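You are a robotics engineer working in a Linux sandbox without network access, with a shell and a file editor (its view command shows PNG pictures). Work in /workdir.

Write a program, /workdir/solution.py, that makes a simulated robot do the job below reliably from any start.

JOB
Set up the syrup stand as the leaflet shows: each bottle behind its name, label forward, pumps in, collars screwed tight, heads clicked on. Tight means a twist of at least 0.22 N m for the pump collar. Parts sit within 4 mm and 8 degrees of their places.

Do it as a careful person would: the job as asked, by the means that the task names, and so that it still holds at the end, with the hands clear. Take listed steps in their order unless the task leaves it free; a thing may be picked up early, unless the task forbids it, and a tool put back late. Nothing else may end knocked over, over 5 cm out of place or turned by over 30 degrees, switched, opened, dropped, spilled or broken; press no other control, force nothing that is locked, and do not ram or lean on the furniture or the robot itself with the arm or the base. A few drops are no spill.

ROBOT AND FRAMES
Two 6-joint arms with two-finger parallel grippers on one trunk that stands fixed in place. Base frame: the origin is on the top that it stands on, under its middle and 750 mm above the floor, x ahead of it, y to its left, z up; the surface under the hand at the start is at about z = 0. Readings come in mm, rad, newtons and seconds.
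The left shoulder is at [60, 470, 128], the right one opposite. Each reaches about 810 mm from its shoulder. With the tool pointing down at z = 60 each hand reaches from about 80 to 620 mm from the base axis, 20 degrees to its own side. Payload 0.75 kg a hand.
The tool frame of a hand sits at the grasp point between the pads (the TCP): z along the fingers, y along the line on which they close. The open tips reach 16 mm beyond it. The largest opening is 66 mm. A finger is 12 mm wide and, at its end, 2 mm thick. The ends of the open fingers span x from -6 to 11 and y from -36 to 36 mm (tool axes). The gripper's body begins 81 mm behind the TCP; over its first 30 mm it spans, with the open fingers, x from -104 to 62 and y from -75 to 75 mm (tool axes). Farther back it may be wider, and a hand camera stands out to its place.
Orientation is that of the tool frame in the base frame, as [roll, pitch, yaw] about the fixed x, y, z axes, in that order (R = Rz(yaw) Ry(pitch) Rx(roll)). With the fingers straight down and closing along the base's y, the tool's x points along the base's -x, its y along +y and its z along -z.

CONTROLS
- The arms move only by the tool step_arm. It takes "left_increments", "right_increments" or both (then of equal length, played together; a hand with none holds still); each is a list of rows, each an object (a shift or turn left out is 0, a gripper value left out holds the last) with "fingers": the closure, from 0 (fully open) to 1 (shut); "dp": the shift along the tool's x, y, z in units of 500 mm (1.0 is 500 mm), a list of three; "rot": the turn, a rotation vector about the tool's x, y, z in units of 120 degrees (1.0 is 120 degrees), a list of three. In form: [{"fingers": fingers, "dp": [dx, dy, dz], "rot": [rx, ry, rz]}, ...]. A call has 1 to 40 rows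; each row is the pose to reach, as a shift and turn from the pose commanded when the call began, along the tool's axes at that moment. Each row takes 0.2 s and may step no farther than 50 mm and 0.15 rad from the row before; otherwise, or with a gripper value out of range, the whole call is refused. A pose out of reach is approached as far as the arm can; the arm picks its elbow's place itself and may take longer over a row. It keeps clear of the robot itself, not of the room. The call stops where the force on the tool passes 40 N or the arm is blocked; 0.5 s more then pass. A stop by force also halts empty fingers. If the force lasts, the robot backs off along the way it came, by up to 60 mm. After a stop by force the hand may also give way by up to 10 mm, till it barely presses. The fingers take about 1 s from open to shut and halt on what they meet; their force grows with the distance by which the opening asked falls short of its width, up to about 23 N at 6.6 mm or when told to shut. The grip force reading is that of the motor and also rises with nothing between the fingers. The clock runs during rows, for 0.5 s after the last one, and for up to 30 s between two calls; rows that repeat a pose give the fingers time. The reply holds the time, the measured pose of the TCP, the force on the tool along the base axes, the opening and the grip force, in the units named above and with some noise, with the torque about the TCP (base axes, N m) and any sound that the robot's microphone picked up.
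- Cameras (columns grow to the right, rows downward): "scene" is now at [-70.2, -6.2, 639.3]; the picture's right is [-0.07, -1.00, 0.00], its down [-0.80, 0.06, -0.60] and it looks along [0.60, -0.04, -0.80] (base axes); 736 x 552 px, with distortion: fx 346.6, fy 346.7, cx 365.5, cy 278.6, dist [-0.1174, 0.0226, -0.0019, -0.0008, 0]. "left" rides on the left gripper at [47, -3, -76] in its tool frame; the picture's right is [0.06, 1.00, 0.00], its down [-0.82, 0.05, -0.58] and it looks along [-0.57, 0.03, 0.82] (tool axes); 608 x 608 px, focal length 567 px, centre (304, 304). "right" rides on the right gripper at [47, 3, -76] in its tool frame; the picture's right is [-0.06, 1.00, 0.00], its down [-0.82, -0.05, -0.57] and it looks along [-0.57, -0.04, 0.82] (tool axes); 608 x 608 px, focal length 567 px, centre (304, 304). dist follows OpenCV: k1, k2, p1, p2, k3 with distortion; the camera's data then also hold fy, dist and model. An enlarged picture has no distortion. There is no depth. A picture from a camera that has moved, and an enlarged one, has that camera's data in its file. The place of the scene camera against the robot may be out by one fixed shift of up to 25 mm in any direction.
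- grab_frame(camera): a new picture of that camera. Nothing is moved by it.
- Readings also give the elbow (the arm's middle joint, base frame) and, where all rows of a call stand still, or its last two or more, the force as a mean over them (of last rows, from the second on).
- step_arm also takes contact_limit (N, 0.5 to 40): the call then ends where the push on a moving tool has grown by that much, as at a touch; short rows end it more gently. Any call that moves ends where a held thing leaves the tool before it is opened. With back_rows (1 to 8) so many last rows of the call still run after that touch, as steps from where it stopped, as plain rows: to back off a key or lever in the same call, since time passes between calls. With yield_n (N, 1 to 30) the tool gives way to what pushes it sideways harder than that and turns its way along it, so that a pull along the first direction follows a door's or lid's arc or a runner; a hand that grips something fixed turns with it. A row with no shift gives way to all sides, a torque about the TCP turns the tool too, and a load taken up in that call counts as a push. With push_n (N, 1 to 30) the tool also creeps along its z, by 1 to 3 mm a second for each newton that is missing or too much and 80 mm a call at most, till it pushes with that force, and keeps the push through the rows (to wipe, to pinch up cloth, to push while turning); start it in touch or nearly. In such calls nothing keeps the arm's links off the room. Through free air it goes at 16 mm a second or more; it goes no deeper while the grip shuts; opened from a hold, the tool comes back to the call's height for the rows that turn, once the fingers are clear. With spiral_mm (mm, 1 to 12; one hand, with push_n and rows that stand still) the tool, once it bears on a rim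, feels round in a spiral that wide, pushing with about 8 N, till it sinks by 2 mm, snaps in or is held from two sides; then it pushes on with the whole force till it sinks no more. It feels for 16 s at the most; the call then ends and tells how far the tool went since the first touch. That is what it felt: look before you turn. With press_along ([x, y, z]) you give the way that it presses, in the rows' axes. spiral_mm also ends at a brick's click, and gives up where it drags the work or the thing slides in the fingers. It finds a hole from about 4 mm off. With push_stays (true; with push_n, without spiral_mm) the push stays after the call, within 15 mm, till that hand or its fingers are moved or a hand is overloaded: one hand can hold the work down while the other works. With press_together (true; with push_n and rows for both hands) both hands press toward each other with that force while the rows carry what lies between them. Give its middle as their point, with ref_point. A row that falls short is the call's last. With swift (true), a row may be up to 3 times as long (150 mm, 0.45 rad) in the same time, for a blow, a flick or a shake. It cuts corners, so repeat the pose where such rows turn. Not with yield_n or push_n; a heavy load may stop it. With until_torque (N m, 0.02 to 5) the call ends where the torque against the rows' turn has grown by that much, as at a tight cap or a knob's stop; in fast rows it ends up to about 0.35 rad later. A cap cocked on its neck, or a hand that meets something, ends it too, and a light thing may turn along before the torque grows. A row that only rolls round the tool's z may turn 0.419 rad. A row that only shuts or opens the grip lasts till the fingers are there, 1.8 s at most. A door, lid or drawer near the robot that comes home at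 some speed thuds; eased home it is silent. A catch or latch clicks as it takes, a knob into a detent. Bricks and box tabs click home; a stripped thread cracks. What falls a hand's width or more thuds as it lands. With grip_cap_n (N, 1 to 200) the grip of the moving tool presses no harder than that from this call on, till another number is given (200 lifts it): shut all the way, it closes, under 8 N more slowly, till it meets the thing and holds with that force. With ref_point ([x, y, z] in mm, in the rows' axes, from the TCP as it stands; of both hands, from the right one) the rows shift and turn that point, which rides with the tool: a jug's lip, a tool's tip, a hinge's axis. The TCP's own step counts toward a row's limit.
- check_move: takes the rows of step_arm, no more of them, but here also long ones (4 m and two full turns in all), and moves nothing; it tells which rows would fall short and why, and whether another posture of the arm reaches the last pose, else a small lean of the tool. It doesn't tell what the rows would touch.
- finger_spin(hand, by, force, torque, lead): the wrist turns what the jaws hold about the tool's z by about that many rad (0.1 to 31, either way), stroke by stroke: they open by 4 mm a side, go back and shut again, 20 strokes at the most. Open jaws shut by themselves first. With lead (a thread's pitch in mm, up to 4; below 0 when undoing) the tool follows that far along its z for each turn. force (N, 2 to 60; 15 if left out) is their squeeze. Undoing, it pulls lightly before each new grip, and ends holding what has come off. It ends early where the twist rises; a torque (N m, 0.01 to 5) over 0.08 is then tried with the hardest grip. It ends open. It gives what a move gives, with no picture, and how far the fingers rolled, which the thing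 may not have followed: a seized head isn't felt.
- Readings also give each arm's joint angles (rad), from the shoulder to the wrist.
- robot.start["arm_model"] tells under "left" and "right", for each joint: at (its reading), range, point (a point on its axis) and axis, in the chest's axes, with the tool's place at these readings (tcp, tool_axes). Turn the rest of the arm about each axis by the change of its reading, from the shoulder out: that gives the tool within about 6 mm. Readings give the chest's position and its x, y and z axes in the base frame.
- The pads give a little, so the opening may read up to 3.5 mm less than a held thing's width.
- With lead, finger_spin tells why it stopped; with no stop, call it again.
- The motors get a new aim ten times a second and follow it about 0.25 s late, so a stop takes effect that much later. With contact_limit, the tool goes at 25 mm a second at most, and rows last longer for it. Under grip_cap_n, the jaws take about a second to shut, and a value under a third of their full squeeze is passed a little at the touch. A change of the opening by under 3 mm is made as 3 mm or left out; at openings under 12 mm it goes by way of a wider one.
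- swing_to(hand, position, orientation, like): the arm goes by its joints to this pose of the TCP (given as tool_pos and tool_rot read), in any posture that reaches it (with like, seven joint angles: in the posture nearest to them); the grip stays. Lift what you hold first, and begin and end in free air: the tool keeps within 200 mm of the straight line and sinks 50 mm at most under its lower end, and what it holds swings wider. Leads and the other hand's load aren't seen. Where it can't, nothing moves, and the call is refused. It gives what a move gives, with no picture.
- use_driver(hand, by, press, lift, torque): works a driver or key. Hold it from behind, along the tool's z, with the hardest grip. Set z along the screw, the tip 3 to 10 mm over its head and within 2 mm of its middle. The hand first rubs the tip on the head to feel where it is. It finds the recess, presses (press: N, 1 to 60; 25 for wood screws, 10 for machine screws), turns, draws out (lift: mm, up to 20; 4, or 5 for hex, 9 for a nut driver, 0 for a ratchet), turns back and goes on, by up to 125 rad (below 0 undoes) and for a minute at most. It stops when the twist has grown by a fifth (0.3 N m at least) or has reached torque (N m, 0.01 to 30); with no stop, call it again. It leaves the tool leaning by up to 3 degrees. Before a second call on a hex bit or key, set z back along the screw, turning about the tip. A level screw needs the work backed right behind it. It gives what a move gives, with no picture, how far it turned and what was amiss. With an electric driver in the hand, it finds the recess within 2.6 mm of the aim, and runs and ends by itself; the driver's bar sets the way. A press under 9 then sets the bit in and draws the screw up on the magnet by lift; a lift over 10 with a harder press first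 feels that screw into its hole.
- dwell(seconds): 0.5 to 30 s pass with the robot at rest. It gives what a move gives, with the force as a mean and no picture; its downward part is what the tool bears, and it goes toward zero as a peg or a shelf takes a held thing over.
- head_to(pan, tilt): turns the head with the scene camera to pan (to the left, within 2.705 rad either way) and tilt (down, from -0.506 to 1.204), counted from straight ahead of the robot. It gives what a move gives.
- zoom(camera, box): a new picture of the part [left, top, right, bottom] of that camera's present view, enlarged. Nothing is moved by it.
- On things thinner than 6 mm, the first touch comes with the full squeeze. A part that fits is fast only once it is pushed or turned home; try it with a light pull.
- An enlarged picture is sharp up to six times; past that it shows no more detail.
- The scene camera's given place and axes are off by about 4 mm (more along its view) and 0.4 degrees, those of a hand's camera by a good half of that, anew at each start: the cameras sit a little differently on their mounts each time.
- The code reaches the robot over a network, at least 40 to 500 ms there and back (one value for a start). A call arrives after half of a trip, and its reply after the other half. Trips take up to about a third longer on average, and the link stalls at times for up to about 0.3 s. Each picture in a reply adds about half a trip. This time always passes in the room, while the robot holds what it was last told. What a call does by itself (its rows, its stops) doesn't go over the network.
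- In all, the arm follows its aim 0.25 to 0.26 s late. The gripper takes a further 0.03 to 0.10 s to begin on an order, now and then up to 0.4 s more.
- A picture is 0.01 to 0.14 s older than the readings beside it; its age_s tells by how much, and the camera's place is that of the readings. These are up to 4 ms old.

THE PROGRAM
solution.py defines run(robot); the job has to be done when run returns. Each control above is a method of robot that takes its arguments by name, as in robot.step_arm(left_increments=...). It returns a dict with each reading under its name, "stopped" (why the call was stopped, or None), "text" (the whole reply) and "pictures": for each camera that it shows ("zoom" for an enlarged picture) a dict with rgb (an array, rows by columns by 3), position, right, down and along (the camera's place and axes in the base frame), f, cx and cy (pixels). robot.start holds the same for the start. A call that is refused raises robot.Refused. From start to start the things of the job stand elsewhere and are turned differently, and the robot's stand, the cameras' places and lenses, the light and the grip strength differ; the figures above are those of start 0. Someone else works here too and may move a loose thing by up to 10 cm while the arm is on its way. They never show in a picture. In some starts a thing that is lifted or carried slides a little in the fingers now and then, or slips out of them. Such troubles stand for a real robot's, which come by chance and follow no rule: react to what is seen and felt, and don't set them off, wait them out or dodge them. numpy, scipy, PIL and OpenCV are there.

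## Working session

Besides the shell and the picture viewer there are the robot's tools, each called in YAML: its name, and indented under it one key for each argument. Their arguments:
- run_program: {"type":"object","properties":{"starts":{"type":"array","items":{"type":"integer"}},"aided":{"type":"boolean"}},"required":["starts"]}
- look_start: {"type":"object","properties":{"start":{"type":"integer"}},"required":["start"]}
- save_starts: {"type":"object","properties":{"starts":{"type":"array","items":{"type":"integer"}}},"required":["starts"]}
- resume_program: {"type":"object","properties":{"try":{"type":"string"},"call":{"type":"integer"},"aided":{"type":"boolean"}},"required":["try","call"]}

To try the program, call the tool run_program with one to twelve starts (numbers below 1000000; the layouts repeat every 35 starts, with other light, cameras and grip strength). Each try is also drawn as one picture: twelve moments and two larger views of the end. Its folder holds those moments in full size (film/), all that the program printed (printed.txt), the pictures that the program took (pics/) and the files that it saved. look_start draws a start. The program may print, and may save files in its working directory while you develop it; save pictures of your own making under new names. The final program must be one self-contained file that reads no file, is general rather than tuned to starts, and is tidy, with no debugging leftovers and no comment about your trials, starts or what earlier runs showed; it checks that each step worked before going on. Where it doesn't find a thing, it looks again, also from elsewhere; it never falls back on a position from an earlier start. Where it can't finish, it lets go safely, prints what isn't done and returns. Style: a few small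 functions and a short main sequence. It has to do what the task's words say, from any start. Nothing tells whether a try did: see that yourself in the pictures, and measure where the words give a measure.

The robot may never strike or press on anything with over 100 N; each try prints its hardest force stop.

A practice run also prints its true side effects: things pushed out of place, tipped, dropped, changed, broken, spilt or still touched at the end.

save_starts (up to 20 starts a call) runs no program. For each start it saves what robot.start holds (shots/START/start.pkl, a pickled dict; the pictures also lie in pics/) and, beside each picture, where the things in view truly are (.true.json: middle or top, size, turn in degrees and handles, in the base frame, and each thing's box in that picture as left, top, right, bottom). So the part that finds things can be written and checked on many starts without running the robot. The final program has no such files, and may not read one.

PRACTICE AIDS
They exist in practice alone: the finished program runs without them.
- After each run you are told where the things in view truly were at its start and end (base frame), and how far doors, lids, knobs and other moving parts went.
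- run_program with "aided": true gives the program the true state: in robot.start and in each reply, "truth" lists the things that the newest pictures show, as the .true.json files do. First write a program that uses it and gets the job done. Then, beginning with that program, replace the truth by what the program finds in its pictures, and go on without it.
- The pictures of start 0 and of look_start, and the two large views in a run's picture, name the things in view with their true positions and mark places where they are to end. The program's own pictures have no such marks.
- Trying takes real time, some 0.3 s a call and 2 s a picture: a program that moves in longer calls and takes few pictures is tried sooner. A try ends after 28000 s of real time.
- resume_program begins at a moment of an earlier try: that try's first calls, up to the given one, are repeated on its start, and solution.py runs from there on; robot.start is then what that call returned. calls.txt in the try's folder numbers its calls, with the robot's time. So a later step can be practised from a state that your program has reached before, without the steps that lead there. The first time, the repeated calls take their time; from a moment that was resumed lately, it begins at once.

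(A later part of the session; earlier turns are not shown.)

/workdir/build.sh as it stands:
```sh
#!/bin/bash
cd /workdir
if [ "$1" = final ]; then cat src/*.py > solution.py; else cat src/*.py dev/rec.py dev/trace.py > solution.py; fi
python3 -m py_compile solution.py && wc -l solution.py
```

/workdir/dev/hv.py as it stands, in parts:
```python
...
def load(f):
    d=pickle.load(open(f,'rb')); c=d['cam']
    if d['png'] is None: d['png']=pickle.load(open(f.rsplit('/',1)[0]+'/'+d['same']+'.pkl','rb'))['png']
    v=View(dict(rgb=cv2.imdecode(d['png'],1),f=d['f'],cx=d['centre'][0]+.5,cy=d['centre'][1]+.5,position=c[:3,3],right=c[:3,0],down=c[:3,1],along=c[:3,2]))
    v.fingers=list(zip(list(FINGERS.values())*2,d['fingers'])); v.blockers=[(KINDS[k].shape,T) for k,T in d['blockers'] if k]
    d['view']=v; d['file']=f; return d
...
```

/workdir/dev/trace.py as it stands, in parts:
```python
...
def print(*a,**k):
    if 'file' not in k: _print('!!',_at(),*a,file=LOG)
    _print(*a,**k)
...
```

run_program:
  starts: [300,301,302,303,304,305,306,307,308,309,310,311]

```text
start 300: the program ran to its end; ended at 1079 s after 704 calls; force stops 0; side effects: none; picture: runs/043_start300/film.png
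truly, at the start (base frame, mm): vanilla syrup middle [258.0, 182.0, 66.0], turned -80.0 degrees; dip pump middle [383.0, -255.0, 82.0], turned -90.0 degrees; cherry syrup middle [382.0, -6.0, 66.0], turned -126.0 degrees; dip pump middle [383.0, -310.0, 82.0], turned -90.0 degrees; mint syrup middle [152.0, 57.0, 66.0], turned -117.0 degrees; dip pump middle [383.0, -365.0, 82.0], turned -90.0 degrees; pump collar middle [113.0, -188.0, 10.0], turned 55.0 degrees; pump head middle [122.0, -342.0, 10.0], turned 16.0 degrees; pump collar middle [357.0, -180.0, 10.0], turned -88.0 degrees; pump head middle [242.0, -378.0, 10.0], turned 28.0 degrees; pump collar middle [418.0, -146.0, 10.0], turned 67.0 degrees; pump head middle [240.0, -292.0, 10.0], turned -27.0 degrees; mill case middle [313.0, 610.0, 53.0], turned -90.0 degrees; thumb nut middle [263.0, 470.0, 9.0], turned -90.0 degrees; domed thumb nut middle [333.0, 470.0, 10.0], turned -90.0 degrees; thumb nut middle [198.0, 470.0, 9.0], turned -90.0 degrees
truly, at the end (base frame, mm): vanilla syrup middle [263.0, 5.0, 76.0], turned -92.0 degrees; dip pump middle [263.0, -165.0, 100.0], turned -93.0 degrees; cherry syrup middle [263.0, -81.0, 76.0], turned -91.0 degrees; dip pump middle [262.0, -80.0, 100.0], turned -61.0 degrees; mint syrup middle [263.0, -165.0, 76.0], turned -92.0 degrees; dip pump middle [263.0, 5.0, 100.0], turned -64.0 degrees; pump collar middle [263.0, -81.0, 140.0], turned 17.0 degrees; pump head middle [246.0, -165.0, 176.0], turned -90.0 degrees; pump collar middle [263.0, 5.0, 140.0], turned 110.0 degrees; pump head middle [246.0, 5.0, 176.0], turned -91.0 degrees; pump collar middle [263.0, -165.0, 140.0], turned 13.0 degrees; pump head middle [246.0, -80.0, 176.0], turned -90.0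 degrees; mill case middle [313.0, 610.0, 53.0], turned -90.0 degrees; domed thumb nut middle [333.0, 470.0, 10.0], turned -90.0 degrees; thumb nut middle [263.0, 470.0, 9.0], turned -90.0 degrees; crank middle [391.0, 401.0, 19.0], turned -93.0 degrees
Trying again: a collar is not where it should be.

start 301: the program ran to its end; ended at 1441 s after 853 calls; force stops 0; side effects: none; picture: runs/043_start301/film.png
truly, at the start (base frame, mm): vanilla syrup middle [289.0, 280.0, 66.0], turned -115.0 degrees; dip pump middle [383.0, -205.0, 82.0], turned -90.0 degrees; cherry syrup middle [421.0, 167.0, 66.0], turned -110.0 degrees; dip pump middle [383.0, -260.0, 82.0], turned -90.0 degrees; mint syrup middle [201.0, 186.0, 66.0], turned -103.0 degrees; dip pump middle [383.0, -315.0, 82.0], turned -90.0 degrees; pump collar middle [149.0, -237.0, 10.0], turned -67.0 degrees; pump head middle [89.0, -319.0, 10.0], turned -23.0 degrees; pump collar middle [120.0, -158.0, 10.0], turned -88.0 degrees; pump head middle [264.0, -310.0, 10.0], turned -6.0 degrees; pump collar middle [223.0, -246.0, 10.0], turned 86.0 degrees; pump head middle [325.0, -279.0, 10.0], turned 29.0 degrees; crank middle [391.0, 451.0, 19.0], turned -93.0 degrees; domed thumb nut middle [333.0, 520.0, 10.0], turned -90.0 degrees; thumb nut middle [263.0, 520.0, 9.0], turned -90.0 degrees; grounds drawer middle [248.0, 409.0, 21.0], turned -86.0 degrees
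truly, at the end (base frame, mm): vanilla syrup middle [264.0, 55.0, 76.0], turned -91.0 degrees; dip pump middle [263.0, -114.0, 100.0], turned -91.0 degrees; cherry syrup middle [264.0, -30.0, 76.0], turned -91.0 degrees; dip pump middle [264.0, -30.0, 100.0], turned -76.0 degrees; mint syrup middle [263.0, -115.0, 76.0], turned -92.0 degrees; dip pump middle [264.0, 56.0, 100.0], turned -106.0 degrees; pump collar middle [263.0, -115.0, 140.0], turned -81.0 degrees; pump head middle [247.0, -115.0, 176.0], turned -89.0 degrees; pump collar middle [264.0, -30.0, 140.0], turned -81.0 degrees; pump head middle [247.0, 55.0, 176.0], turned -89.0 degrees; pump collar middle [264.0, 55.0, 140.0], turned 135.0 degrees; pump head middle [247.0, -30.0, 176.0], turned -90.0 degrees; thumb nut middle [263.0, 520.0, 9.0], turned -90.0 degrees; domed thumb nut middle [333.0, 520.0, 10.0], turned -90.0 degrees; crank middle [391.0, 451.0, 19.0], turned -93.0 degrees; grounds drawer middle [248.0, 409.0, 21.0], turned -86.0 degrees
Trying again: a head is not where it should be.
Trying again: a head does not go home.

start 302: the program ran to its end; ended at 1161 s after 726 calls; force stops 0; side effects: none; picture: runs/043_start302/film.png
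truly, at the start (base frame, mm): vanilla syrup middle [343.0, 176.0, 66.0], turned -123.0 degrees; dip pump middle [383.0, -255.0, 82.0], turned -90.0 degrees; cherry syrup middle [391.0, 92.0, 66.0], turned -83.0 degrees; dip pump middle [383.0, -310.0, 82.0], turned -90.0 degrees; mint syrup middle [151.0, 129.0, 66.0], turned -73.0 degrees; dip pump middle [383.0, -365.0, 82.0], turned -90.0 degrees; pump collar middle [102.0, -218.0, 10.0], turned -121.0 degrees; pump head middle [180.0, -391.0, 10.0], turned -29.0 degrees; pump collar middle [251.0, -275.0, 10.0], turned -95.0 degrees; pump head middle [274.0, -356.0, 10.0], turned -3.0 degrees; pump collar middle [315.0, -289.0, 10.0], turned -84.0 degrees; pump head middle [338.0, -380.0, 10.0], turned -6.0 degrees; mill case middle [313.0, 610.0, 53.0], turned -90.0 degrees; thumb nut middle [263.0, 470.0, 9.0], turned -90.0 degrees; domed thumb nut middle [333.0, 470.0, 10.0], turned -90.0 degrees; thumb nut middle [198.0, 470.0, 9.0], turned -90.0 degrees
truly, at the end (base frame, mm): vanilla syrup middle [263.0, 5.0, 76.0], turned -92.0 degrees; dip pump middle [264.0, -165.0, 100.0], turned -92.0 degrees; cherry syrup middle [263.0, -80.0, 76.0], turned -92.0 degrees; dip pump middle [263.0, -80.0, 100.0], turned -93.0 degrees; mint syrup middle [264.0, -165.0, 76.0], turned -91.0 degrees; dip pump middle [263.0, 5.0, 100.0], turned -48.0 degrees; pump collar middle [263.0, 5.0, 140.0], turned -88.0 degrees; pump head middle [247.0, -80.0, 176.0], turned -90.0 degrees; pump collar middle [263.0, -80.0, 140.0], turned -107.0 degrees; pump head middle [246.0, 5.0, 176.0], turned -89.0 degrees; pump collar middle [264.0, -165.0, 140.0], turned -95.0 degrees; pump head middle [247.0, -165.0, 176.0], turned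 -89.0 degrees; mill case middle [313.0, 610.0, 53.0], turned -90.0 degrees; domed thumb nut middle [333.0, 470.0, 10.0], turned -90.0 degrees; thumb nut middle [263.0, 470.0, 9.0], turned -90.0 degrees; crank middle [391.0, 401.0, 19.0], turned -93.0 degrees

start 303: the program ran to its end; ended at 1197 s after 717 calls; force stops 0; side effects: none; picture: runs/043_start303/film.png
truly, at the start (base frame, mm): vanilla syrup middle [155.0, 225.0, 66.0], turned 80.0 degrees; dip pump middle [383.0, -255.0, 82.0], turned -90.0 degrees; cherry syrup middle [424.0, 114.0, 66.0], turned -92.0 degrees; dip pump middle [383.0, -310.0, 82.0], turned -90.0 degrees; mint syrup middle [124.0, 11.0, 66.0], turned -120.0 degrees; dip pump middle [383.0, -365.0, 82.0], turned -90.0 degrees; pump collar middle [125.0, -237.0, 10.0], turned 155.0 degrees; pump head middle [151.0, -327.0, 10.0], turned -20.0 degrees; pump collar middle [233.0, -267.0, 10.0], turned -171.0 degrees; pump head middle [245.0, -357.0, 10.0], turned -22.0 degrees; pump collar middle [293.0, -268.0, 10.0], turned 140.0 degrees; pump head middle [331.0, -348.0, 10.0], turned -5.0 degrees; crank middle [391.0, 401.0, 19.0], turned -93.0 degrees; domed thumb nut middle [333.0, 470.0, 10.0], turned -90.0 degrees; mill case middle [313.0, 610.0, 53.0], turned -90.0 degrees; mill leaflet middle [567.0, 610.0, 133.0], turned -90.0 degrees
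truly, at the end (base frame, mm): vanilla syrup middle [263.0, 5.0, 76.0], turned -92.0 degrees; dip pump middle [263.0, -165.0, 100.0], turned -92.0 degrees; cherry syrup middle [263.0, -80.0, 76.0], turned -92.0 degrees; dip pump middle [263.0, -80.0, 100.0], turned -167.0 degrees; mint syrup middle [263.0, -165.0, 76.0], turned -92.0 degrees; dip pump middle [263.0, 5.0, 100.0], turned -91.0 degrees; pump collar middle [263.0, 5.0, 140.0], turned 136.0 degrees; pump head middle [247.0, -80.0, 176.0], turned -91.0 degrees; pump collar middle [263.0, -80.0, 140.0], turned 157.0 degrees; pump head middle [247.0, 6.0, 176.0], turned -91.0 degrees; pump collar middle [263.0, -165.0, 140.0], turned 131.0 degrees; pump head middle [246.0, -165.0, 176.0], turned -90.0 degrees; domed thumb nut middle [333.0, 470.0, 10.0], turned -90.0 degrees; mill case middle [313.0, 610.0, 53.0], turned -90.0 degrees; thumb nut middle [263.0, 470.0, 9.0], turned -90.0 degrees; crank middle [391.0, 401.0, 19.0], turned -93.0 degrees

start 304: the program ran to its end; ended at 1172 s after 706 calls; force stops 0; side effects: none; picture: runs/043_start304/film.png
truly, at the start (base frame, mm): vanilla syrup middle [300.0, 187.0, 66.0], turned -76.0 degrees; dip pump middle [383.0, -255.0, 82.0], turned -90.0 degrees; cherry syrup middle [380.0, -18.0, 66.0], turned -121.0 degrees; dip pump middle [383.0, -310.0, 82.0], turned -90.0 degrees; mint syrup middle [116.0, -4.0, 66.0], turned -67.0 degrees; dip pump middle [383.0, -365.0, 82.0], turned -90.0 degrees; pump collar middle [146.0, -197.0, 10.0], turned -85.0 degrees; pump head middle [56.0, -261.0, 10.0], turned -27.0 degrees; pump collar middle [200.0, -259.0, 10.0], turned -121.0 degrees; pump head middle [135.0, -273.0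, 10.0], turned 1.0 degrees; pump collar middle [308.0, -248.0, 10.0], turned -71.0 degrees; pump head middle [272.0, -408.0, 10.0], turned 40.0 degrees; crank middle [391.0, 401.0, 19.0], turned -93.0 degrees; domed thumb nut middle [333.0, 470.0, 10.0], turned -90.0 degrees; mill case middle [313.0, 610.0, 53.0], turned -90.0 degrees; mill leaflet middle [567.0, 610.0, 133.0], turned -90.0 degrees
truly, at the end (base frame, mm): vanilla syrup middle [263.0, 5.0, 76.0], turned -91.0 degrees; dip pump middle [263.0, -165.0, 100.0], turned -90.0 degrees; cherry syrup middle [263.0, -80.0, 76.0], turned -92.0 degrees; dip pump middle [263.0, -80.0, 100.0], turned 32.0 degrees; mint syrup middle [263.0, -165.0, 76.0], turned -93.0 degrees; dip pump middle [263.0, 5.0, 100.0], turned -122.0 degrees; pump collar middle [263.0, -80.0, 140.0], turned -97.0 degrees; pump head middle [246.0, 5.0, 176.0], turned -91.0 degrees; pump collar middle [263.0, -165.0, 140.0], turned -132.0 degrees; pump head middle [246.0, -80.0, 176.0], turned -91.0 degrees; pump collar middle [263.0, 5.0, 140.0], turned -142.0 degrees; pump head middle [246.0, -165.0, 176.0], turned -89.0 degrees; mill case middle [313.0, 610.0, 53.0], turned -90.0 degrees; domed thumb nut middle [333.0, 470.0, 10.0], turned -90.0 degrees; thumb nut middle [263.0, 470.0, 9.0], turned -90.0 degrees; crank middle [391.0, 401.0, 19.0], turned -93.0 degrees
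Trying again: a collar is not where it should be.

start 305: the program ran to its end; ended at 1154 s after 721 calls; force stops 0; side effects: none; picture: runs/043_start305/film.png
truly, at the start (base frame, mm): vanilla syrup middle [247.0, 154.0, 66.0], turned -94.0 degrees; dip pump middle [383.0, -305.0, 82.0], turned -90.0 degrees; cherry syrup middle [373.0, 107.0, 66.0], turned 34.0 degrees; dip pump middle [383.0, -360.0, 82.0], turned -90.0 degrees; mint syrup middle [282.0, 67.0, 66.0], turned -96.0 degrees; dip pump middle [383.0, -415.0, 82.0], turned -90.0 degrees; pump collar middle [163.0, -223.0, 10.0], turned -84.0 degrees; pump head middle [138.0, -353.0, 10.0], turned -101.0 degrees; pump collar middle [157.0, -286.0, 10.0], turned -113.0 degrees; pump head middle [194.0, -431.0, 10.0], turned -22.0 degrees; pump collar middle [271.0, -306.0, 10.0], turned -107.0 degrees; pump head middle [261.0, -368.0, 10.0], turned 88.0 degrees; mill case middle [313.0, 560.0, 53.0], turned -90.0 degrees; thumb nut middle [263.0, 420.0, 9.0], turned -90.0 degrees; domed thumb nut middle [333.0, 420.0, 10.0], turned -90.0 degrees; thumb nut middle [198.0, 420.0, 9.0], turned -90.0 degrees
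truly, at the end (base frame, mm): vanilla syrup middle [263.0, -45.0, 76.0], turned -91.0 degrees; dip pump middle [263.0, -215.0, 100.0], turned -94.0 degrees; cherry syrup middle [263.0, -130.0, 76.0], turned -92.0 degrees; dip pump middle [263.0, -130.0, 100.0], turned -92.0 degrees; mint syrup middle [263.0, -215.0, 76.0], turned -92.0 degrees; dip pump middle [263.0, -45.0, 100.0], turned -77.0 degrees; pump collar middle [263.0, -130.0, 140.0], turned -95.0 degrees; pump head middle [246.0, -215.0, 176.0], turned -90.0 degrees; pump collar middle [263.0, -45.0, 140.0], turned -178.0 degrees; pump head middle [247.0, -130.0, 176.0], turned -89.0 degrees; pump collar middle [263.0, -215.0, 140.0], turned -90.0 degrees; pump head middle [246.0, -45.0, 176.0], turned -89.0 degrees; mill case middle [313.0, 560.0, 53.0], turned -90.0 degrees; thumb nut middle [263.0, 420.0, 9.0], turned -90.0 degrees; domed thumb nut middle [333.0, 420.0, 10.0], turned -90.0 degrees; thumb nut middle [198.0, 420.0, 9.0], turned -90.0 degrees
Trying again: the fingers met something on their way to a head.
Trying again: the fingers met something on their way to a head.

start 306: the program ran to its end; ended at 1269 s after 809 calls; force stops 0; side effects: none; picture: runs/043_start306/film.png
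truly, at the start (base frame, mm): vanilla syrup middle [208.0, 188.0, 66.0], turned -172.0 degrees; dip pump middle [383.0, -255.0, 82.0], turned -90.0 degrees; cherry syrup middle [315.0, 155.0, 66.0], turned 130.0 degrees; dip pump middle [383.0, -310.0, 82.0], turned -90.0 degrees; mint syrup middle [119.0, 77.0, 66.0], turned -59.0 degrees; dip pump middle [383.0, -365.0, 82.0], turned -90.0 degrees; pump collar middle [152.0, -207.0, 10.0], turned -67.0 degrees; pump head middle [169.0, -292.0, 10.0], turned 3.0 degrees; pump collar middle [240.0, -291.0, 10.0], turned -70.0 degrees; pump head middle [242.0, -402.0, 10.0], turned -18.0 degrees; pump collar middle [327.0, -292.0, 10.0], turned -93.0 degrees; pump head middle [303.0, -369.0, 10.0], turned -21.0 degrees; mill case middle [313.0, 610.0, 53.0], turned -90.0 degrees; thumb nut middle [263.0, 470.0, 9.0], turned -90.0 degrees; domed thumb nut middle [333.0, 470.0, 10.0], turned -90.0 degrees; thumb nut middle [198.0, 470.0, 9.0], turned -90.0 degrees
truly, at the end (base frame, mm): vanilla syrup middle [263.0, 5.0, 76.0], turned -92.0 degrees; dip pump middle [263.0, -164.0, 100.0], turned -92.0 degrees; cherry syrup middle [263.0, -80.0, 76.0], turned -92.0 degrees; dip pump middle [263.0, 5.0, 100.0], turned -91.0 degrees; mint syrup middle [263.0, -165.0, 76.0], turned -91.0 degrees; dip pump middle [263.0, -80.0, 100.0], turned -79.0 degrees; pump collar middle [263.0, 5.0, 140.0], turned 25.0 degrees; pump head middle [246.0, 5.0, 176.0], turned -91.0 degrees; pump collar middle [263.0, -80.0, 140.0], turned -78.0 degrees; pump head middle [247.0, -80.0, 176.0], turned -88.0 degrees; pump collar middle [263.0, -165.0, 140.0], turned -116.0 degrees; pump head middle [246.0, -164.0, 176.0], turned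 -89.0 degrees; mill case middle [313.0, 610.0, 53.0], turned -90.0 degrees; domed thumb nut middle [333.0, 470.0, 10.0], turned -90.0 degrees; thumb nut middle [263.0, 470.0, 9.0], turned -90.0 degrees; crank middle [391.0, 401.0, 19.0], turned -93.0 degrees
Trying again: a head does not go home.

start 307: the program ran to its end; ended at 1071 s after 707 calls; force stops 0; side effects: none; picture: runs/043_start307/film.png
truly, at the start (base frame, mm): vanilla syrup middle [185.0, 183.0, 66.0], turned -90.0 degrees; dip pump middle [383.0, -255.0, 82.0], turned -90.0 degrees; cherry syrup middle [366.0, 47.0, 66.0], turned -40.0 degrees; dip pump middle [383.0, -310.0, 82.0], turned -90.0 degrees; mint syrup middle [281.0, 122.0, 66.0], turned -125.0 degrees; dip pump middle [383.0, -365.0, 82.0], turned -90.0 degrees; pump collar middle [86.0, -194.0, 10.0], turned -74.0 degrees; pump head middle [89.0, -277.0, 10.0], turned -10.0 degrees; pump collar middle [188.0, -280.0, 10.0], turned -165.0 degrees; pump head middle [189.0, -341.0, 10.0], turned -66.0 degrees; pump collar middle [332.0, -282.0, 10.0], turned -83.0 degrees; pump head middle [302.0, -367.0, 10.0], turned -12.0 degrees; crank middle [391.0, 401.0, 19.0], turned -93.0 degrees; domed thumb nut middle [333.0, 470.0, 10.0], turned -90.0 degrees; mill case middle [313.0, 610.0, 53.0], turned -90.0 degrees; mill leaflet middle [567.0, 610.0, 133.0], turned -90.0 degrees
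truly, at the end (base frame, mm): vanilla syrup middle [263.0, 5.0, 76.0], turned -92.0 degrees; dip pump middle [264.0, -164.0, 100.0], turned -85.0 degrees; cherry syrup middle [263.0, -80.0, 76.0], turned -92.0 degrees; dip pump middle [263.0, -80.0, 100.0], turned -75.0 degrees; mint syrup middle [263.0, -164.0, 76.0], turned -91.0 degrees; dip pump middle [264.0, 5.0, 100.0], turned -31.0 degrees; pump collar middle [263.0, 5.0, 140.0], turned -10.0 degrees; pump head middle [247.0, 5.0, 176.0], turned -90.0 degrees; pump collar middle [263.0, -80.0, 140.0], turned -176.0 degrees; pump head middle [246.0, -80.0, 176.0], turned -90.0 degrees; pump collar middle [263.0, -164.0, 140.0], turned -92.0 degrees; pump head middle [247.0, -164.0, 176.0], turned -91.0 degrees; domed thumb nut middle [333.0, 470.0, 10.0], turned -90.0 degrees; mill case middle [313.0, 610.0, 53.0], turned -90.0 degrees; thumb nut middle [263.0, 470.0, 9.0], turned -90.0 degrees; crank middle [391.0, 401.0, 19.0], turned -93.0 degrees

start 308: the program ran to its end; ended at 1399 s after 701 calls; force stops 0; side effects: none; picture: runs/043_start308/film.png
truly, at the start (base frame, mm): vanilla syrup middle [335.0, 253.0, 66.0], turned -71.0 degrees; dip pump middle [383.0, -205.0, 82.0], turned -90.0 degrees; cherry syrup middle [326.0, 166.0, 66.0], turned -109.0 degrees; dip pump middle [383.0, -260.0, 82.0], turned -90.0 degrees; mint syrup middle [154.0, 172.0, 66.0], turned -60.0 degrees; dip pump middle [383.0, -315.0, 82.0], turned -90.0 degrees; pump collar middle [112.0, -189.0, 10.0], turned -84.0 degrees; pump head middle [160.0, -270.0, 10.0], turned -45.0 degrees; pump collar middle [244.0, -219.0, 10.0], turned -91.0 degrees; pump head middle [228.0,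 -293.0, 10.0], turned -18.0 degrees; pump collar middle [367.0, -123.0, 10.0], turned -96.0 degrees; pump head middle [307.0, -213.0, 10.0], turned 3.0 degrees; crank middle [391.0, 451.0, 19.0], turned -93.0 degrees; domed thumb nut middle [333.0, 520.0, 10.0], turned -90.0 degrees; thumb nut middle [263.0, 520.0, 9.0], turned -90.0 degrees; grounds drawer middle [248.0, 409.0, 21.0], turned -86.0 degrees
truly, at the end (base frame, mm): vanilla syrup middle [263.0, 55.0, 76.0], turned -92.0 degrees; dip pump middle [264.0, -115.0, 100.0], turned -104.0 degrees; cherry syrup middle [264.0, -30.0, 76.0], turned -91.0 degrees; dip pump middle [263.0, 56.0, 100.0], turned -99.0 degrees; mint syrup middle [264.0, -114.0, 76.0], turned -90.0 degrees; dip pump middle [264.0, -30.0, 100.0], turned -28.0 degrees; pump collar middle [263.0, 55.0, 140.0], turned -31.0 degrees; pump head middle [247.0, -30.0, 176.0], turned -91.0 degrees; pump collar middle [264.0, -30.0, 140.0], turned -87.0 degrees; pump head middle [246.0, 56.0, 176.0], turned -91.0 degrees; pump collar middle [264.0, -114.0, 140.0], turned -82.0 degrees; pump head middle [247.0, -115.0, 176.0], turned -89.0 degrees; crank middle [391.0, 451.0, 19.0], turned -93.0 degrees; domed thumb nut middle [333.0, 520.0, 10.0], turned -90.0 degrees; thumb nut middle [263.0, 520.0, 9.0], turned -90.0 degrees; grounds drawer middle [248.0, 409.0, 21.0], turned -86.0 degrees

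start 309: the program ran to its end; ended at 1083 s after 702 calls; force stops 0; side effects: none; picture: runs/043_start309/film.png
truly, at the start (base frame, mm): vanilla syrup middle [382.0, 192.0, 66.0], turned -169.0 degrees; dip pump middle [383.0, -255.0, 82.0], turned -90.0 degrees; cherry syrup middle [377.0, 15.0, 66.0], turned 141.0 degrees; dip pump middle [383.0, -310.0, 82.0], turned -90.0 degrees; mint syrup middle [124.0, 52.0, 66.0], turned -68.0 degrees; dip pump middle [383.0, -365.0, 82.0], turned -90.0 degrees; pump collar middle [146.0, -215.0, 10.0], turned -124.0 degrees; pump head middle [130.0, -319.0, 10.0], turned -169.0 degrees; pump collar middle [378.0, -133.0, 10.0], turned -117.0 degrees; pump head middle [229.0, -362.0, 10.0], turned -42.0 degrees; pump collar middle [299.0, -259.0, 10.0], turned -111.0 degrees; pump head middle [292.0, -399.0, 10.0], turned -4.0 degrees; mill case middle [313.0, 610.0, 53.0], turned -90.0 degrees; thumb nut middle [263.0, 470.0, 9.0], turned -90.0 degrees; domed thumb nut middle [333.0, 470.0, 10.0], turned -90.0 degrees; thumb nut middle [198.0, 470.0, 9.0], turned -90.0 degrees
truly, at the end (base frame, mm): vanilla syrup middle [263.0, 5.0, 76.0], turned -92.0 degrees; dip pump middle [263.0, -165.0, 100.0], turned -91.0 degrees; cherry syrup middle [264.0, -80.0, 76.0], turned -91.0 degrees; dip pump middle [263.0, -80.0, 100.0], turned 6.0 degrees; mint syrup middle [262.0, -165.0, 76.0], turned -90.0 degrees; dip pump middle [263.0, 4.0, 100.0], turned -30.0 degrees; pump collar middle [263.0, 5.0, 140.0], turned -91.0 degrees; pump head middle [247.0, 5.0, 176.0], turned -91.0 degrees; pump collar middle [264.0, -80.0, 140.0], turned 176.0 degrees; pump head middle [247.0, -80.0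, 176.0], turned -90.0 degrees; pump collar middle [262.0, -165.0, 140.0], turned -163.0 degrees; pump head middle [246.0, -165.0, 176.0], turned -90.0 degrees; mill case middle [313.0, 610.0, 53.0], turned -90.0 degrees; domed thumb nut middle [333.0, 470.0, 10.0], turned -90.0 degrees; thumb nut middle [263.0, 470.0, 9.0], turned -90.0 degrees; crank middle [391.0, 401.0, 19.0], turned -93.0 degrees
Trying again: a bottle has slipped from the fingers.

start 310: the program ran to its end; ended at 1121 s after 698 calls; force stops 0; side effects: none; picture: runs/043_start310/film.png
truly, at the start (base frame, mm): vanilla syrup middle [292.0, 240.0, 66.0], turned 75.0 degrees; dip pump middle [383.0, -205.0, 82.0], turned -90.0 degrees; cherry syrup middle [387.0, 160.0, 66.0], turned -82.0 degrees; dip pump middle [383.0, -260.0, 82.0], turned -90.0 degrees; mint syrup middle [94.0, 102.0, 66.0], turned -66.0 degrees; dip pump middle [383.0, -315.0, 82.0], turned -90.0 degrees; pump collar middle [103.0, -159.0, 10.0], turned -94.0 degrees; pump head middle [293.0, -217.0, 10.0], turned 8.0 degrees; pump collar middle [356.0, -133.0, 10.0], turned -14.0 degrees; pump head middle [128.0, -297.0, 10.0], turned -23.0 degrees; pump collar middle [225.0, -236.0, 10.0], turned -90.0 degrees; pump head middle [223.0, -299.0, 10.0], turned -119.0 degrees; thumb nut middle [263.0, 520.0, 9.0], turned -90.0 degrees; grounds drawer middle [248.0, 409.0, 21.0], turned -86.0 degrees; domed thumb nut middle [333.0, 520.0, 10.0], turned -90.0 degrees; crank middle [391.0, 451.0, 19.0], turned -93.0 degrees
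truly, at the end (base frame, mm): vanilla syrup middle [263.0, 55.0, 76.0], turned -92.0 degrees; dip pump middle [263.0, -115.0, 100.0], turned -81.0 degrees; cherry syrup middle [264.0, -29.0, 76.0], turned -91.0 degrees; dip pump middle [264.0, -29.0, 100.0], turned 15.0 degrees; mint syrup middle [264.0, -115.0, 76.0], turned -91.0 degrees; dip pump middle [263.0, 55.0, 100.0], turned -47.0 degrees; pump collar middle [263.0, 55.0, 140.0], turned -46.0 degrees; pump head middle [246.0, -116.0, 176.0], turned -88.0 degrees; pump collar middle [264.0, -115.0, 140.0], turned 50.0 degrees; pump head middle [248.0, -30.0, 176.0], turned -89.0 degrees; pump collar middle [264.0, -29.0, 140.0], turned 6.0 degrees; pump head middle [247.0, 56.0, 176.0], turned -92.0 degrees; crank middle [391.0, 451.0, 19.0], turned -93.0 degrees; domed thumb nut middle [333.0, 520.0, 10.0], turned -90.0 degrees; thumb nut middle [263.0, 520.0, 9.0], turned -90.0 degrees; grounds drawer middle [248.0, 409.0, 21.0], turned -86.0 degrees

start 311: the program ran to its end; ended at 1159 s after 678 calls; force stops 0; side effects: none; picture: runs/043_start311/film.png
truly, at the start (base frame, mm): vanilla syrup middle [255.0, 223.0, 66.0], turned -48.0 degrees; dip pump middle [383.0, -255.0, 82.0], turned -90.0 degrees; cherry syrup middle [300.0, 137.0, 66.0], turned -75.0 degrees; dip pump middle [383.0, -310.0, 82.0], turned -90.0 degrees; mint syrup middle [207.0, 121.0, 66.0], turned -98.0 degrees; dip pump middle [383.0, -365.0, 82.0], turned -90.0 degrees; pump collar middle [140.0, -282.0, 10.0], turned -89.0 degrees; pump head middle [192.0, -341.0, 10.0], turned -12.0 degrees; pump collar middle [160.0, -166.0, 10.0], turned -120.0 degrees; pump head middle [334.0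, -261.0, 10.0], turned 173.0 degrees; pump collar middle [190.0, -259.0, 10.0], turned -88.0 degrees; pump head middle [246.0, -407.0, 10.0], turned -4.0 degrees; crank middle [391.0, 401.0, 19.0], turned -93.0 degrees; domed thumb nut middle [333.0, 470.0, 10.0], turned -90.0 degrees; mill case middle [313.0, 610.0, 53.0], turned -90.0 degrees; mill leaflet middle [567.0, 610.0, 133.0], turned -90.0 degrees
truly, at the end (base frame, mm): vanilla syrup middle [263.0, 5.0, 76.0], turned -92.0 degrees; dip pump middle [263.0, -165.0, 100.0], turned -95.0 degrees; cherry syrup middle [263.0, -80.0, 76.0], turned -92.0 degrees; dip pump middle [264.0, -80.0, 100.0], turned -34.0 degrees; mint syrup middle [263.0, -165.0, 76.0], turned -92.0 degrees; dip pump middle [263.0, 5.0, 100.0], turned -32.0 degrees; pump collar middle [263.0, -80.0, 140.0], turned -98.0 degrees; pump head middle [247.0, -80.0, 176.0], turned -91.0 degrees; pump collar middle [263.0, 5.0, 140.0], turned -116.0 degrees; pump head middle [246.0, -166.0, 176.0], turned -89.0 degrees; pump collar middle [263.0, -165.0, 140.0], turned -97.0 degrees; pump head middle [247.0, 5.0, 176.0], turned -91.0 degrees; mill case middle [313.0, 610.0, 53.0], turned -90.0 degrees; domed thumb nut middle [333.0, 470.0, 10.0], turned -90.0 degrees; thumb nut middle [263.0, 470.0, 9.0], turned -90.0 degrees; crank middle [391.0, 401.0, 19.0], turned -93.0 degrees
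```

View /workdir/runs/043_start306/film.png

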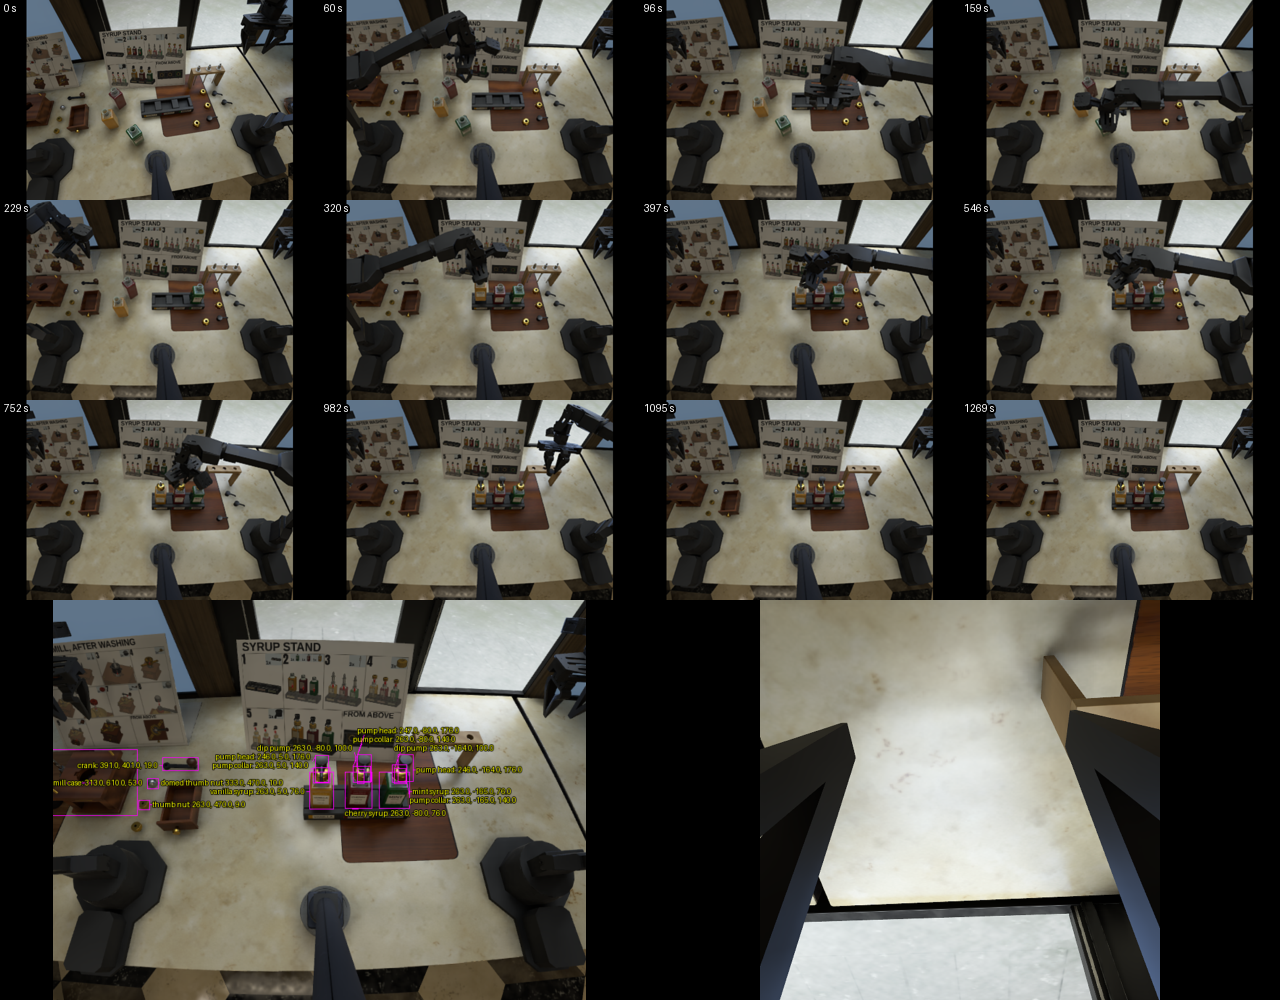

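```bash
cd /workdir; ls runs/043_start306 runs/043_start306/pics | head -20; ls runs/043_start306/pics | wc -l; sed -n '1,6p;430,440p' runs/043_start306/calls.txt | cut -c1-260; cat runs/043_start306/printed.txt; cat dev/rec.py | cut -c1-200
```

```text
runs/043_start306:
calls.txt
film
film.png
pics
printed.txt
solution.py

runs/043_start306/pics:
000_left.json
000_left.png
000_right.json
000_right.png
000_scene.json
000_scene.png
003_scene.json
003_scene.png
004_zoom.json
004_zoom.png
005_zoom.json
420
1 3.3 s step_arm
2 4.5 s head_to
3 4.6 s grab_frame
4 4.7 s zoom
5 15.7 s zoom
6 21.1 s zoom
430 672.1 s step_arm
431 677.9 s step_arm
432 679.1 s step_arm
433 682.5 s step_arm
434 682.6 s grab_frame
435 684.0 s step_arm
436 686.0 s step_arm
437 691.4 s step_arm
438 692.6 s step_arm
439 696.0 s step_arm
440 696.1 s grab_frame
Trying again: a head does not go home.


import pickle, time, re
np.set_printoptions(suppress=True, linewidth=200, precision=2)
LOG = open('log.txt', 'w', buffering=1)
CALLS = open('moves.txt', 'w', buffering=1)
TRUTH = open('truth.txt', 'w', buffering=1)
def log(*a):
    print(*[np.round(x, 2) if isinstance(x, (float, np.floating)) else x for x in a], file=LOG)
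class Rec:
    """dev: records all calls"""
    def __init__(s, robot):
        s.robot, s.start, s.Refused = robot, robot.start, robot.Refused
        s.last = None; s.n = 0; s.clock = 0; s.truth = robot.start.get('truth')
    def __getattr__(s, name):
        def call(**kw):
            s.n += 1
            r = getattr(s.robot, name)(**kw)
            s.last = r; s.clock = r.get('clock', s.clock)
            if r.get('truth') and r.get('pictures'):
                s.truth = r['truth']
                print(s.n, name, s.clock, repr(s.truth), file=TRUTH)
            if 'left_tool_pos' in r:
                for h in ('left','right'):
                    if h+'_increments' in kw: print(s.n,name,h,len(kw[h+'_increments']),r[h+'_tool_pos'],r[h+'_ft_force'],r[h+'_moment'],r[h+'_opening'],r[h+'_gripper_force'],r['stopped'] or '',file=C
            extra = [l for l in r['text'].split('\n') if l and not l.startswith(('left_', 'right_', 'chest', 'head pan', 'clock', 'left joints', 'right joints', 'stops so far', 'taken', 'truth')) and 
            if extra and name != 'check_move': log('      [%d %s t=%.0f]' % (s.n, name, s.clock), ' | '.join(extra).replace('the force on the tool changed by as much as was asked','CONTACT').split('; 
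            return r
        return call
def overlay(v, items, s=1.5, im=None):
    if im is None: im = cv2.resize((255*(v.rgb/255.)**.6).astype(np.uint8), None, fx=s, fy=s, interpolation=cv2.INTER_CUBIC)
    for n, (shape, M) in enumerate(items):
        Q = apply(M, shape.points[shape.outline(inv(M)[:3, 3])])
        for a, b in v.pixels(Q[v.shows(Q)]):
            cv2.circle(im, (int(round(((a+.5)*s-.5)*16)), int(round(((b+.5)*s-.5)*16))), 10, [(255,255,0),(0,255,255),(255,0,255)][n % 3], -1, cv2.LINE_AA, 4)
    return im
```

```bash
cd /workdir && cp solution.py old/final_043.py && ./build.sh
```

```text
1473 solution.py
```

run_program:
  starts: [301,306]
  aided: true

```text
start 301: the program ran to its end; ended at 1178 s after 707 calls; force stops 0; side effects: none; picture: runs/044_start301/film.png
truly, at the start (base frame, mm): vanilla syrup middle [289.0, 280.0, 66.0], turned -115.0 degrees; dip pump middle [383.0, -205.0, 82.0], turned -90.0 degrees; cherry syrup middle [421.0, 167.0, 66.0], turned -110.0 degrees; dip pump middle [383.0, -260.0, 82.0], turned -90.0 degrees; mint syrup middle [201.0, 186.0, 66.0], turned -103.0 degrees; dip pump middle [383.0, -315.0, 82.0], turned -90.0 degrees; pump collar middle [149.0, -237.0, 10.0], turned -67.0 degrees; pump head middle [89.0, -319.0, 10.0], turned -23.0 degrees; pump collar middle [120.0, -158.0, 10.0], turned -88.0 degrees; pump head middle [264.0, -310.0, 10.0], turned -6.0 degrees; pump collar middle [223.0, -246.0, 10.0], turned 86.0 degrees; pump head middle [325.0, -279.0, 10.0], turned 29.0 degrees; crank middle [391.0, 451.0, 19.0], turned -93.0 degrees; domed thumb nut middle [333.0, 520.0, 10.0], turned -90.0 degrees; thumb nut middle [263.0, 520.0, 9.0], turned -90.0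 degrees; grounds drawer middle [248.0, 409.0, 21.0], turned -86.0 degrees
truly, at the end (base frame, mm): vanilla syrup middle [264.0, 54.0, 76.0], turned -90.0 degrees; dip pump middle [263.0, -114.0, 100.0], turned -91.0 degrees; cherry syrup middle [263.0, -30.0, 76.0], turned -92.0 degrees; dip pump middle [264.0, -30.0, 100.0], turned -63.0 degrees; mint syrup middle [263.0, -115.0, 76.0], turned -91.0 degrees; dip pump middle [264.0, 54.0, 100.0], turned -30.0 degrees; pump collar middle [264.0, 54.0, 140.0], turned -19.0 degrees; pump head middle [247.0, -30.0, 176.0], turned -89.0 degrees; pump collar middle [263.0, -115.0, 140.0], turned -98.0 degrees; pump head middle [247.0, 54.0, 176.0], turned -91.0 degrees; pump collar middle [263.0, -30.0, 140.0], turned 63.0 degrees; pump head middle [246.0, -114.0, 176.0], turned -90.0 degrees; domed thumb nut middle [333.0, 520.0, 10.0], turned -90.0 degrees; thumb nut middle [263.0, 520.0, 9.0], turned -90.0 degrees; crank middle [391.0, 451.0, 19.0], turned -93.0 degrees; grounds drawer middle [248.0, 409.0, 21.0], turned -86.0 degrees

start 306: the program ran to its end; ended at 1110 s after 718 calls; force stops 0; side effects: none; picture: runs/044_start306/film.png
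truly, at the start (base frame, mm): vanilla syrup middle [208.0, 188.0, 66.0], turned -172.0 degrees; dip pump middle [383.0, -255.0, 82.0], turned -90.0 degrees; cherry syrup middle [315.0, 155.0, 66.0], turned 130.0 degrees; dip pump middle [383.0, -310.0, 82.0], turned -90.0 degrees; mint syrup middle [119.0, 77.0, 66.0], turned -59.0 degrees; dip pump middle [383.0, -365.0, 82.0], turned -90.0 degrees; pump collar middle [152.0, -207.0, 10.0], turned -67.0 degrees; pump head middle [169.0, -292.0, 10.0], turned 3.0 degrees; pump collar middle [240.0, -291.0, 10.0], turned -70.0 degrees; pump head middle [242.0, -402.0, 10.0], turned -18.0 degrees; pump collar middle [327.0, -292.0, 10.0], turned -93.0 degrees; pump head middle [303.0, -369.0, 10.0], turned -21.0 degrees; mill case middle [313.0, 610.0, 53.0], turned -90.0 degrees; thumb nut middle [263.0, 470.0, 9.0], turned -90.0 degrees; domed thumb nut middle [333.0, 470.0, 10.0], turned -90.0 degrees; thumb nut middle [198.0, 470.0, 9.0], turned -90.0 degrees
truly, at the end (base frame, mm): vanilla syrup middle [263.0, 5.0, 76.0], turned -92.0 degrees; dip pump middle [262.0, -166.0, 100.0], turned -89.0 degrees; cherry syrup middle [263.0, -81.0, 76.0], turned -91.0 degrees; dip pump middle [264.0, -80.0, 100.0], turned -151.0 degrees; mint syrup middle [263.0, -165.0, 76.0], turned -91.0 degrees; dip pump middle [263.0, 5.0, 100.0], turned -138.0 degrees; pump collar middle [263.0, -81.0, 140.0], turned -71.0 degrees; pump head middle [246.0, 6.0, 176.0], turned -91.0 degrees; pump collar middle [263.0, 5.0, 140.0], turned -71.0 degrees; pump head middle [247.0, -80.0, 176.0], turned -89.0 degrees; pump collar middle [263.0, -165.0, 140.0], turned -117.0 degrees; pump head middle [246.0, -166.0, 176.0], turned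 -91.0 degrees; mill case middle [313.0, 610.0, 53.0], turned -90.0 degrees; domed thumb nut middle [333.0, 470.0, 10.0], turned -90.0 degrees; thumb nut middle [263.0, 470.0, 9.0], turned -90.0 degrees; crank middle [391.0, 401.0, 19.0], turned -93.0 degrees
```

```bash
cd /workdir && cp old/final_043.py solution.py; python3 - <<'EOF'
import glob,json,numpy as np
for s in (306,301):
    T={int(l.split()[0]):l.split()[1] for l in open(f'runs/043_start{s}/calls.txt')}
    out=[]
    for f in sorted(glob.glob(f'runs/043_start{s}/pics/*.json')):
        n=int(f.split('/')[-1][:3]); 
        if n>500 and 'zoom' not in f:
            j=json.load(open(f)); out.append('%d%s(%d,%d,%d)'%(n,f.split('_')[-1][0],*j['position']))
    print(s,' '.join(out))
EOF
```

```text
306 504r(232,-114,273) 509r(232,-116,235) 512r(296,-48,235) 519r(293,-46,230) 527r(296,-49,231) 535r(278,-117,227) 555r(251,-122,271) 558r(228,-197,279) 563r(228,-198,234) 567r(297,-138,239) 574r(297,-137,232) 581r(298,-139,231) 589r(274,-204,226) 599r(267,-207,272) 602r(187,-337,133) 607r(188,-328,88) 613r(187,-330,127) 617r(203,-3,291) 620r(196,-9,270) 628r(195,-10,257) 632r(188,-13,302) 635r(208,-415,142) 640r(208,-414,95) 643r(208,-415,136) 646r(234,-57,303) 650r(217,-50,280) 658r(217,-50,268) 662r(218,-49,310) 665r(303,-357,157) 670r(313,-342,111) 675r(314,-341,154) 680r(239,-154,325) 683r(273,-165,298) 690r(272,-164,289) 694r(236,-153,325) 697r(270,-164,300) 705r(269,-165,290) 709r(236,-153,324) 712r(270,-165,299) 720r(270,-165,289) 724r(312,-341,154) 727r(312,-343,126) 736r(311,-343,115) 747r(231,-263,100) 752r(251,-279,64) 755r(252,-279,104) 757r(73,-61,100) 760r(76,-62,78) 770r(75,-62,64) 777r(128,-166,141) 783r(125,-163,95) 786r(125,-163,135) 789r(225,-155,306) 792r(210,-152,279) 799r(210,-151,268) 803r(211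,-150,312) 807l(240,37,300) 823l(242,36,287) 828r(233,-116,303) 842r(235,-116,299) 845r(232,-199,307) 860r(231,-198,301)
301 501r(243,-77,284) 506r(246,-78,236) 510r(309,-11,230) 517r(305,-11,228) 525r(307,-13,228) 534r(289,-81,229) 542r(280,-84,277) 545r(240,-157,278) 550r(239,-158,239) 552r(309,-98,233) 558r(308,-98,225) 564r(307,-99,230) 571r(283,-164,227) 583r(273,-168,273) 588r(289,-255,143) 593r(288,-254,99) 596r(287,-254,139) 599r(208,-81,133) 602r(208,-81,108) 611r(209,-82,94) 619l(62,-28,115) 624l(79,-34,76) 627l(80,-33,109) 630l(183,88,290) 634l(188,80,259) 642l(189,82,247) 646l(173,90,284) 650r(72,-313,155) 652r(76,-312,176) 662r(135,-325,145) 667r(138,-326,100) 670r(137,-327,141) 673r(233,-111,307) 676r(221,-109,286) 683r(222,-109,273) 687r(221,-111,323) 692r(318,-278,147) 697r(333,-285,105) 702r(331,-282,145) 705r(380,-53,154) 708r(381,-52,139) 717r(380,-52,120) 725r(354,-130,136) 730r(359,-120,91) 736r(358,-123,130) 739r(322,-61,305) 742r(326,-61,272) 754r(326,-62,265) 758r(321,-60,297) 761r(325,-64,274) 773r(325,-62,264) 777r(319,-69,296) 780r(322,-65,270) 792r(324,-67,264) 795r(349,-117,131) 799r(351,-120,104) 809r(352,-120,89) 819r(355,-129,131) 824r(359,-121,90) 827r(359,-121,128) 830r(323,-59,301) 833r(327,-60,271) 845r(326,-61,258) 849r(334,-66,301) 853l(230,88,301) 868l(231,86,291) 872r(249,-77,310) 889r(251,-77,297) 892r(241,-159,310) 906r(245,-160,304)
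```

```bash
cd /workdir && python3 - <<'EOF'
import cv2,numpy as np
def im(s,n,crop=(120,60,500,440)):
    a=cv2.imread(f'runs/043_start{s}/pics/{n:03d}_right.png'); a=(255*(a/255.)**.6).astype(np.uint8)
    a=cv2.resize(a,(380,380),interpolation=cv2.INTER_AREA); cv2.putText(a,f'{s} {n}',(5,20),0,.7,(0,255,255),2); return a
rows=[np.hstack([im(306,n) for n in (680,683,690,705)]),np.hstack([im(306,n) for n in (720,789,792,799)]),np.hstack([im(301,n) for n in (739,742,754,773)]),np.hstack([im(301,n) for n in (792,830,833,845)])]
cv2.imwrite('tmp/m.png',np.vstack(rows))
EOF
```

```text
(no output)
```

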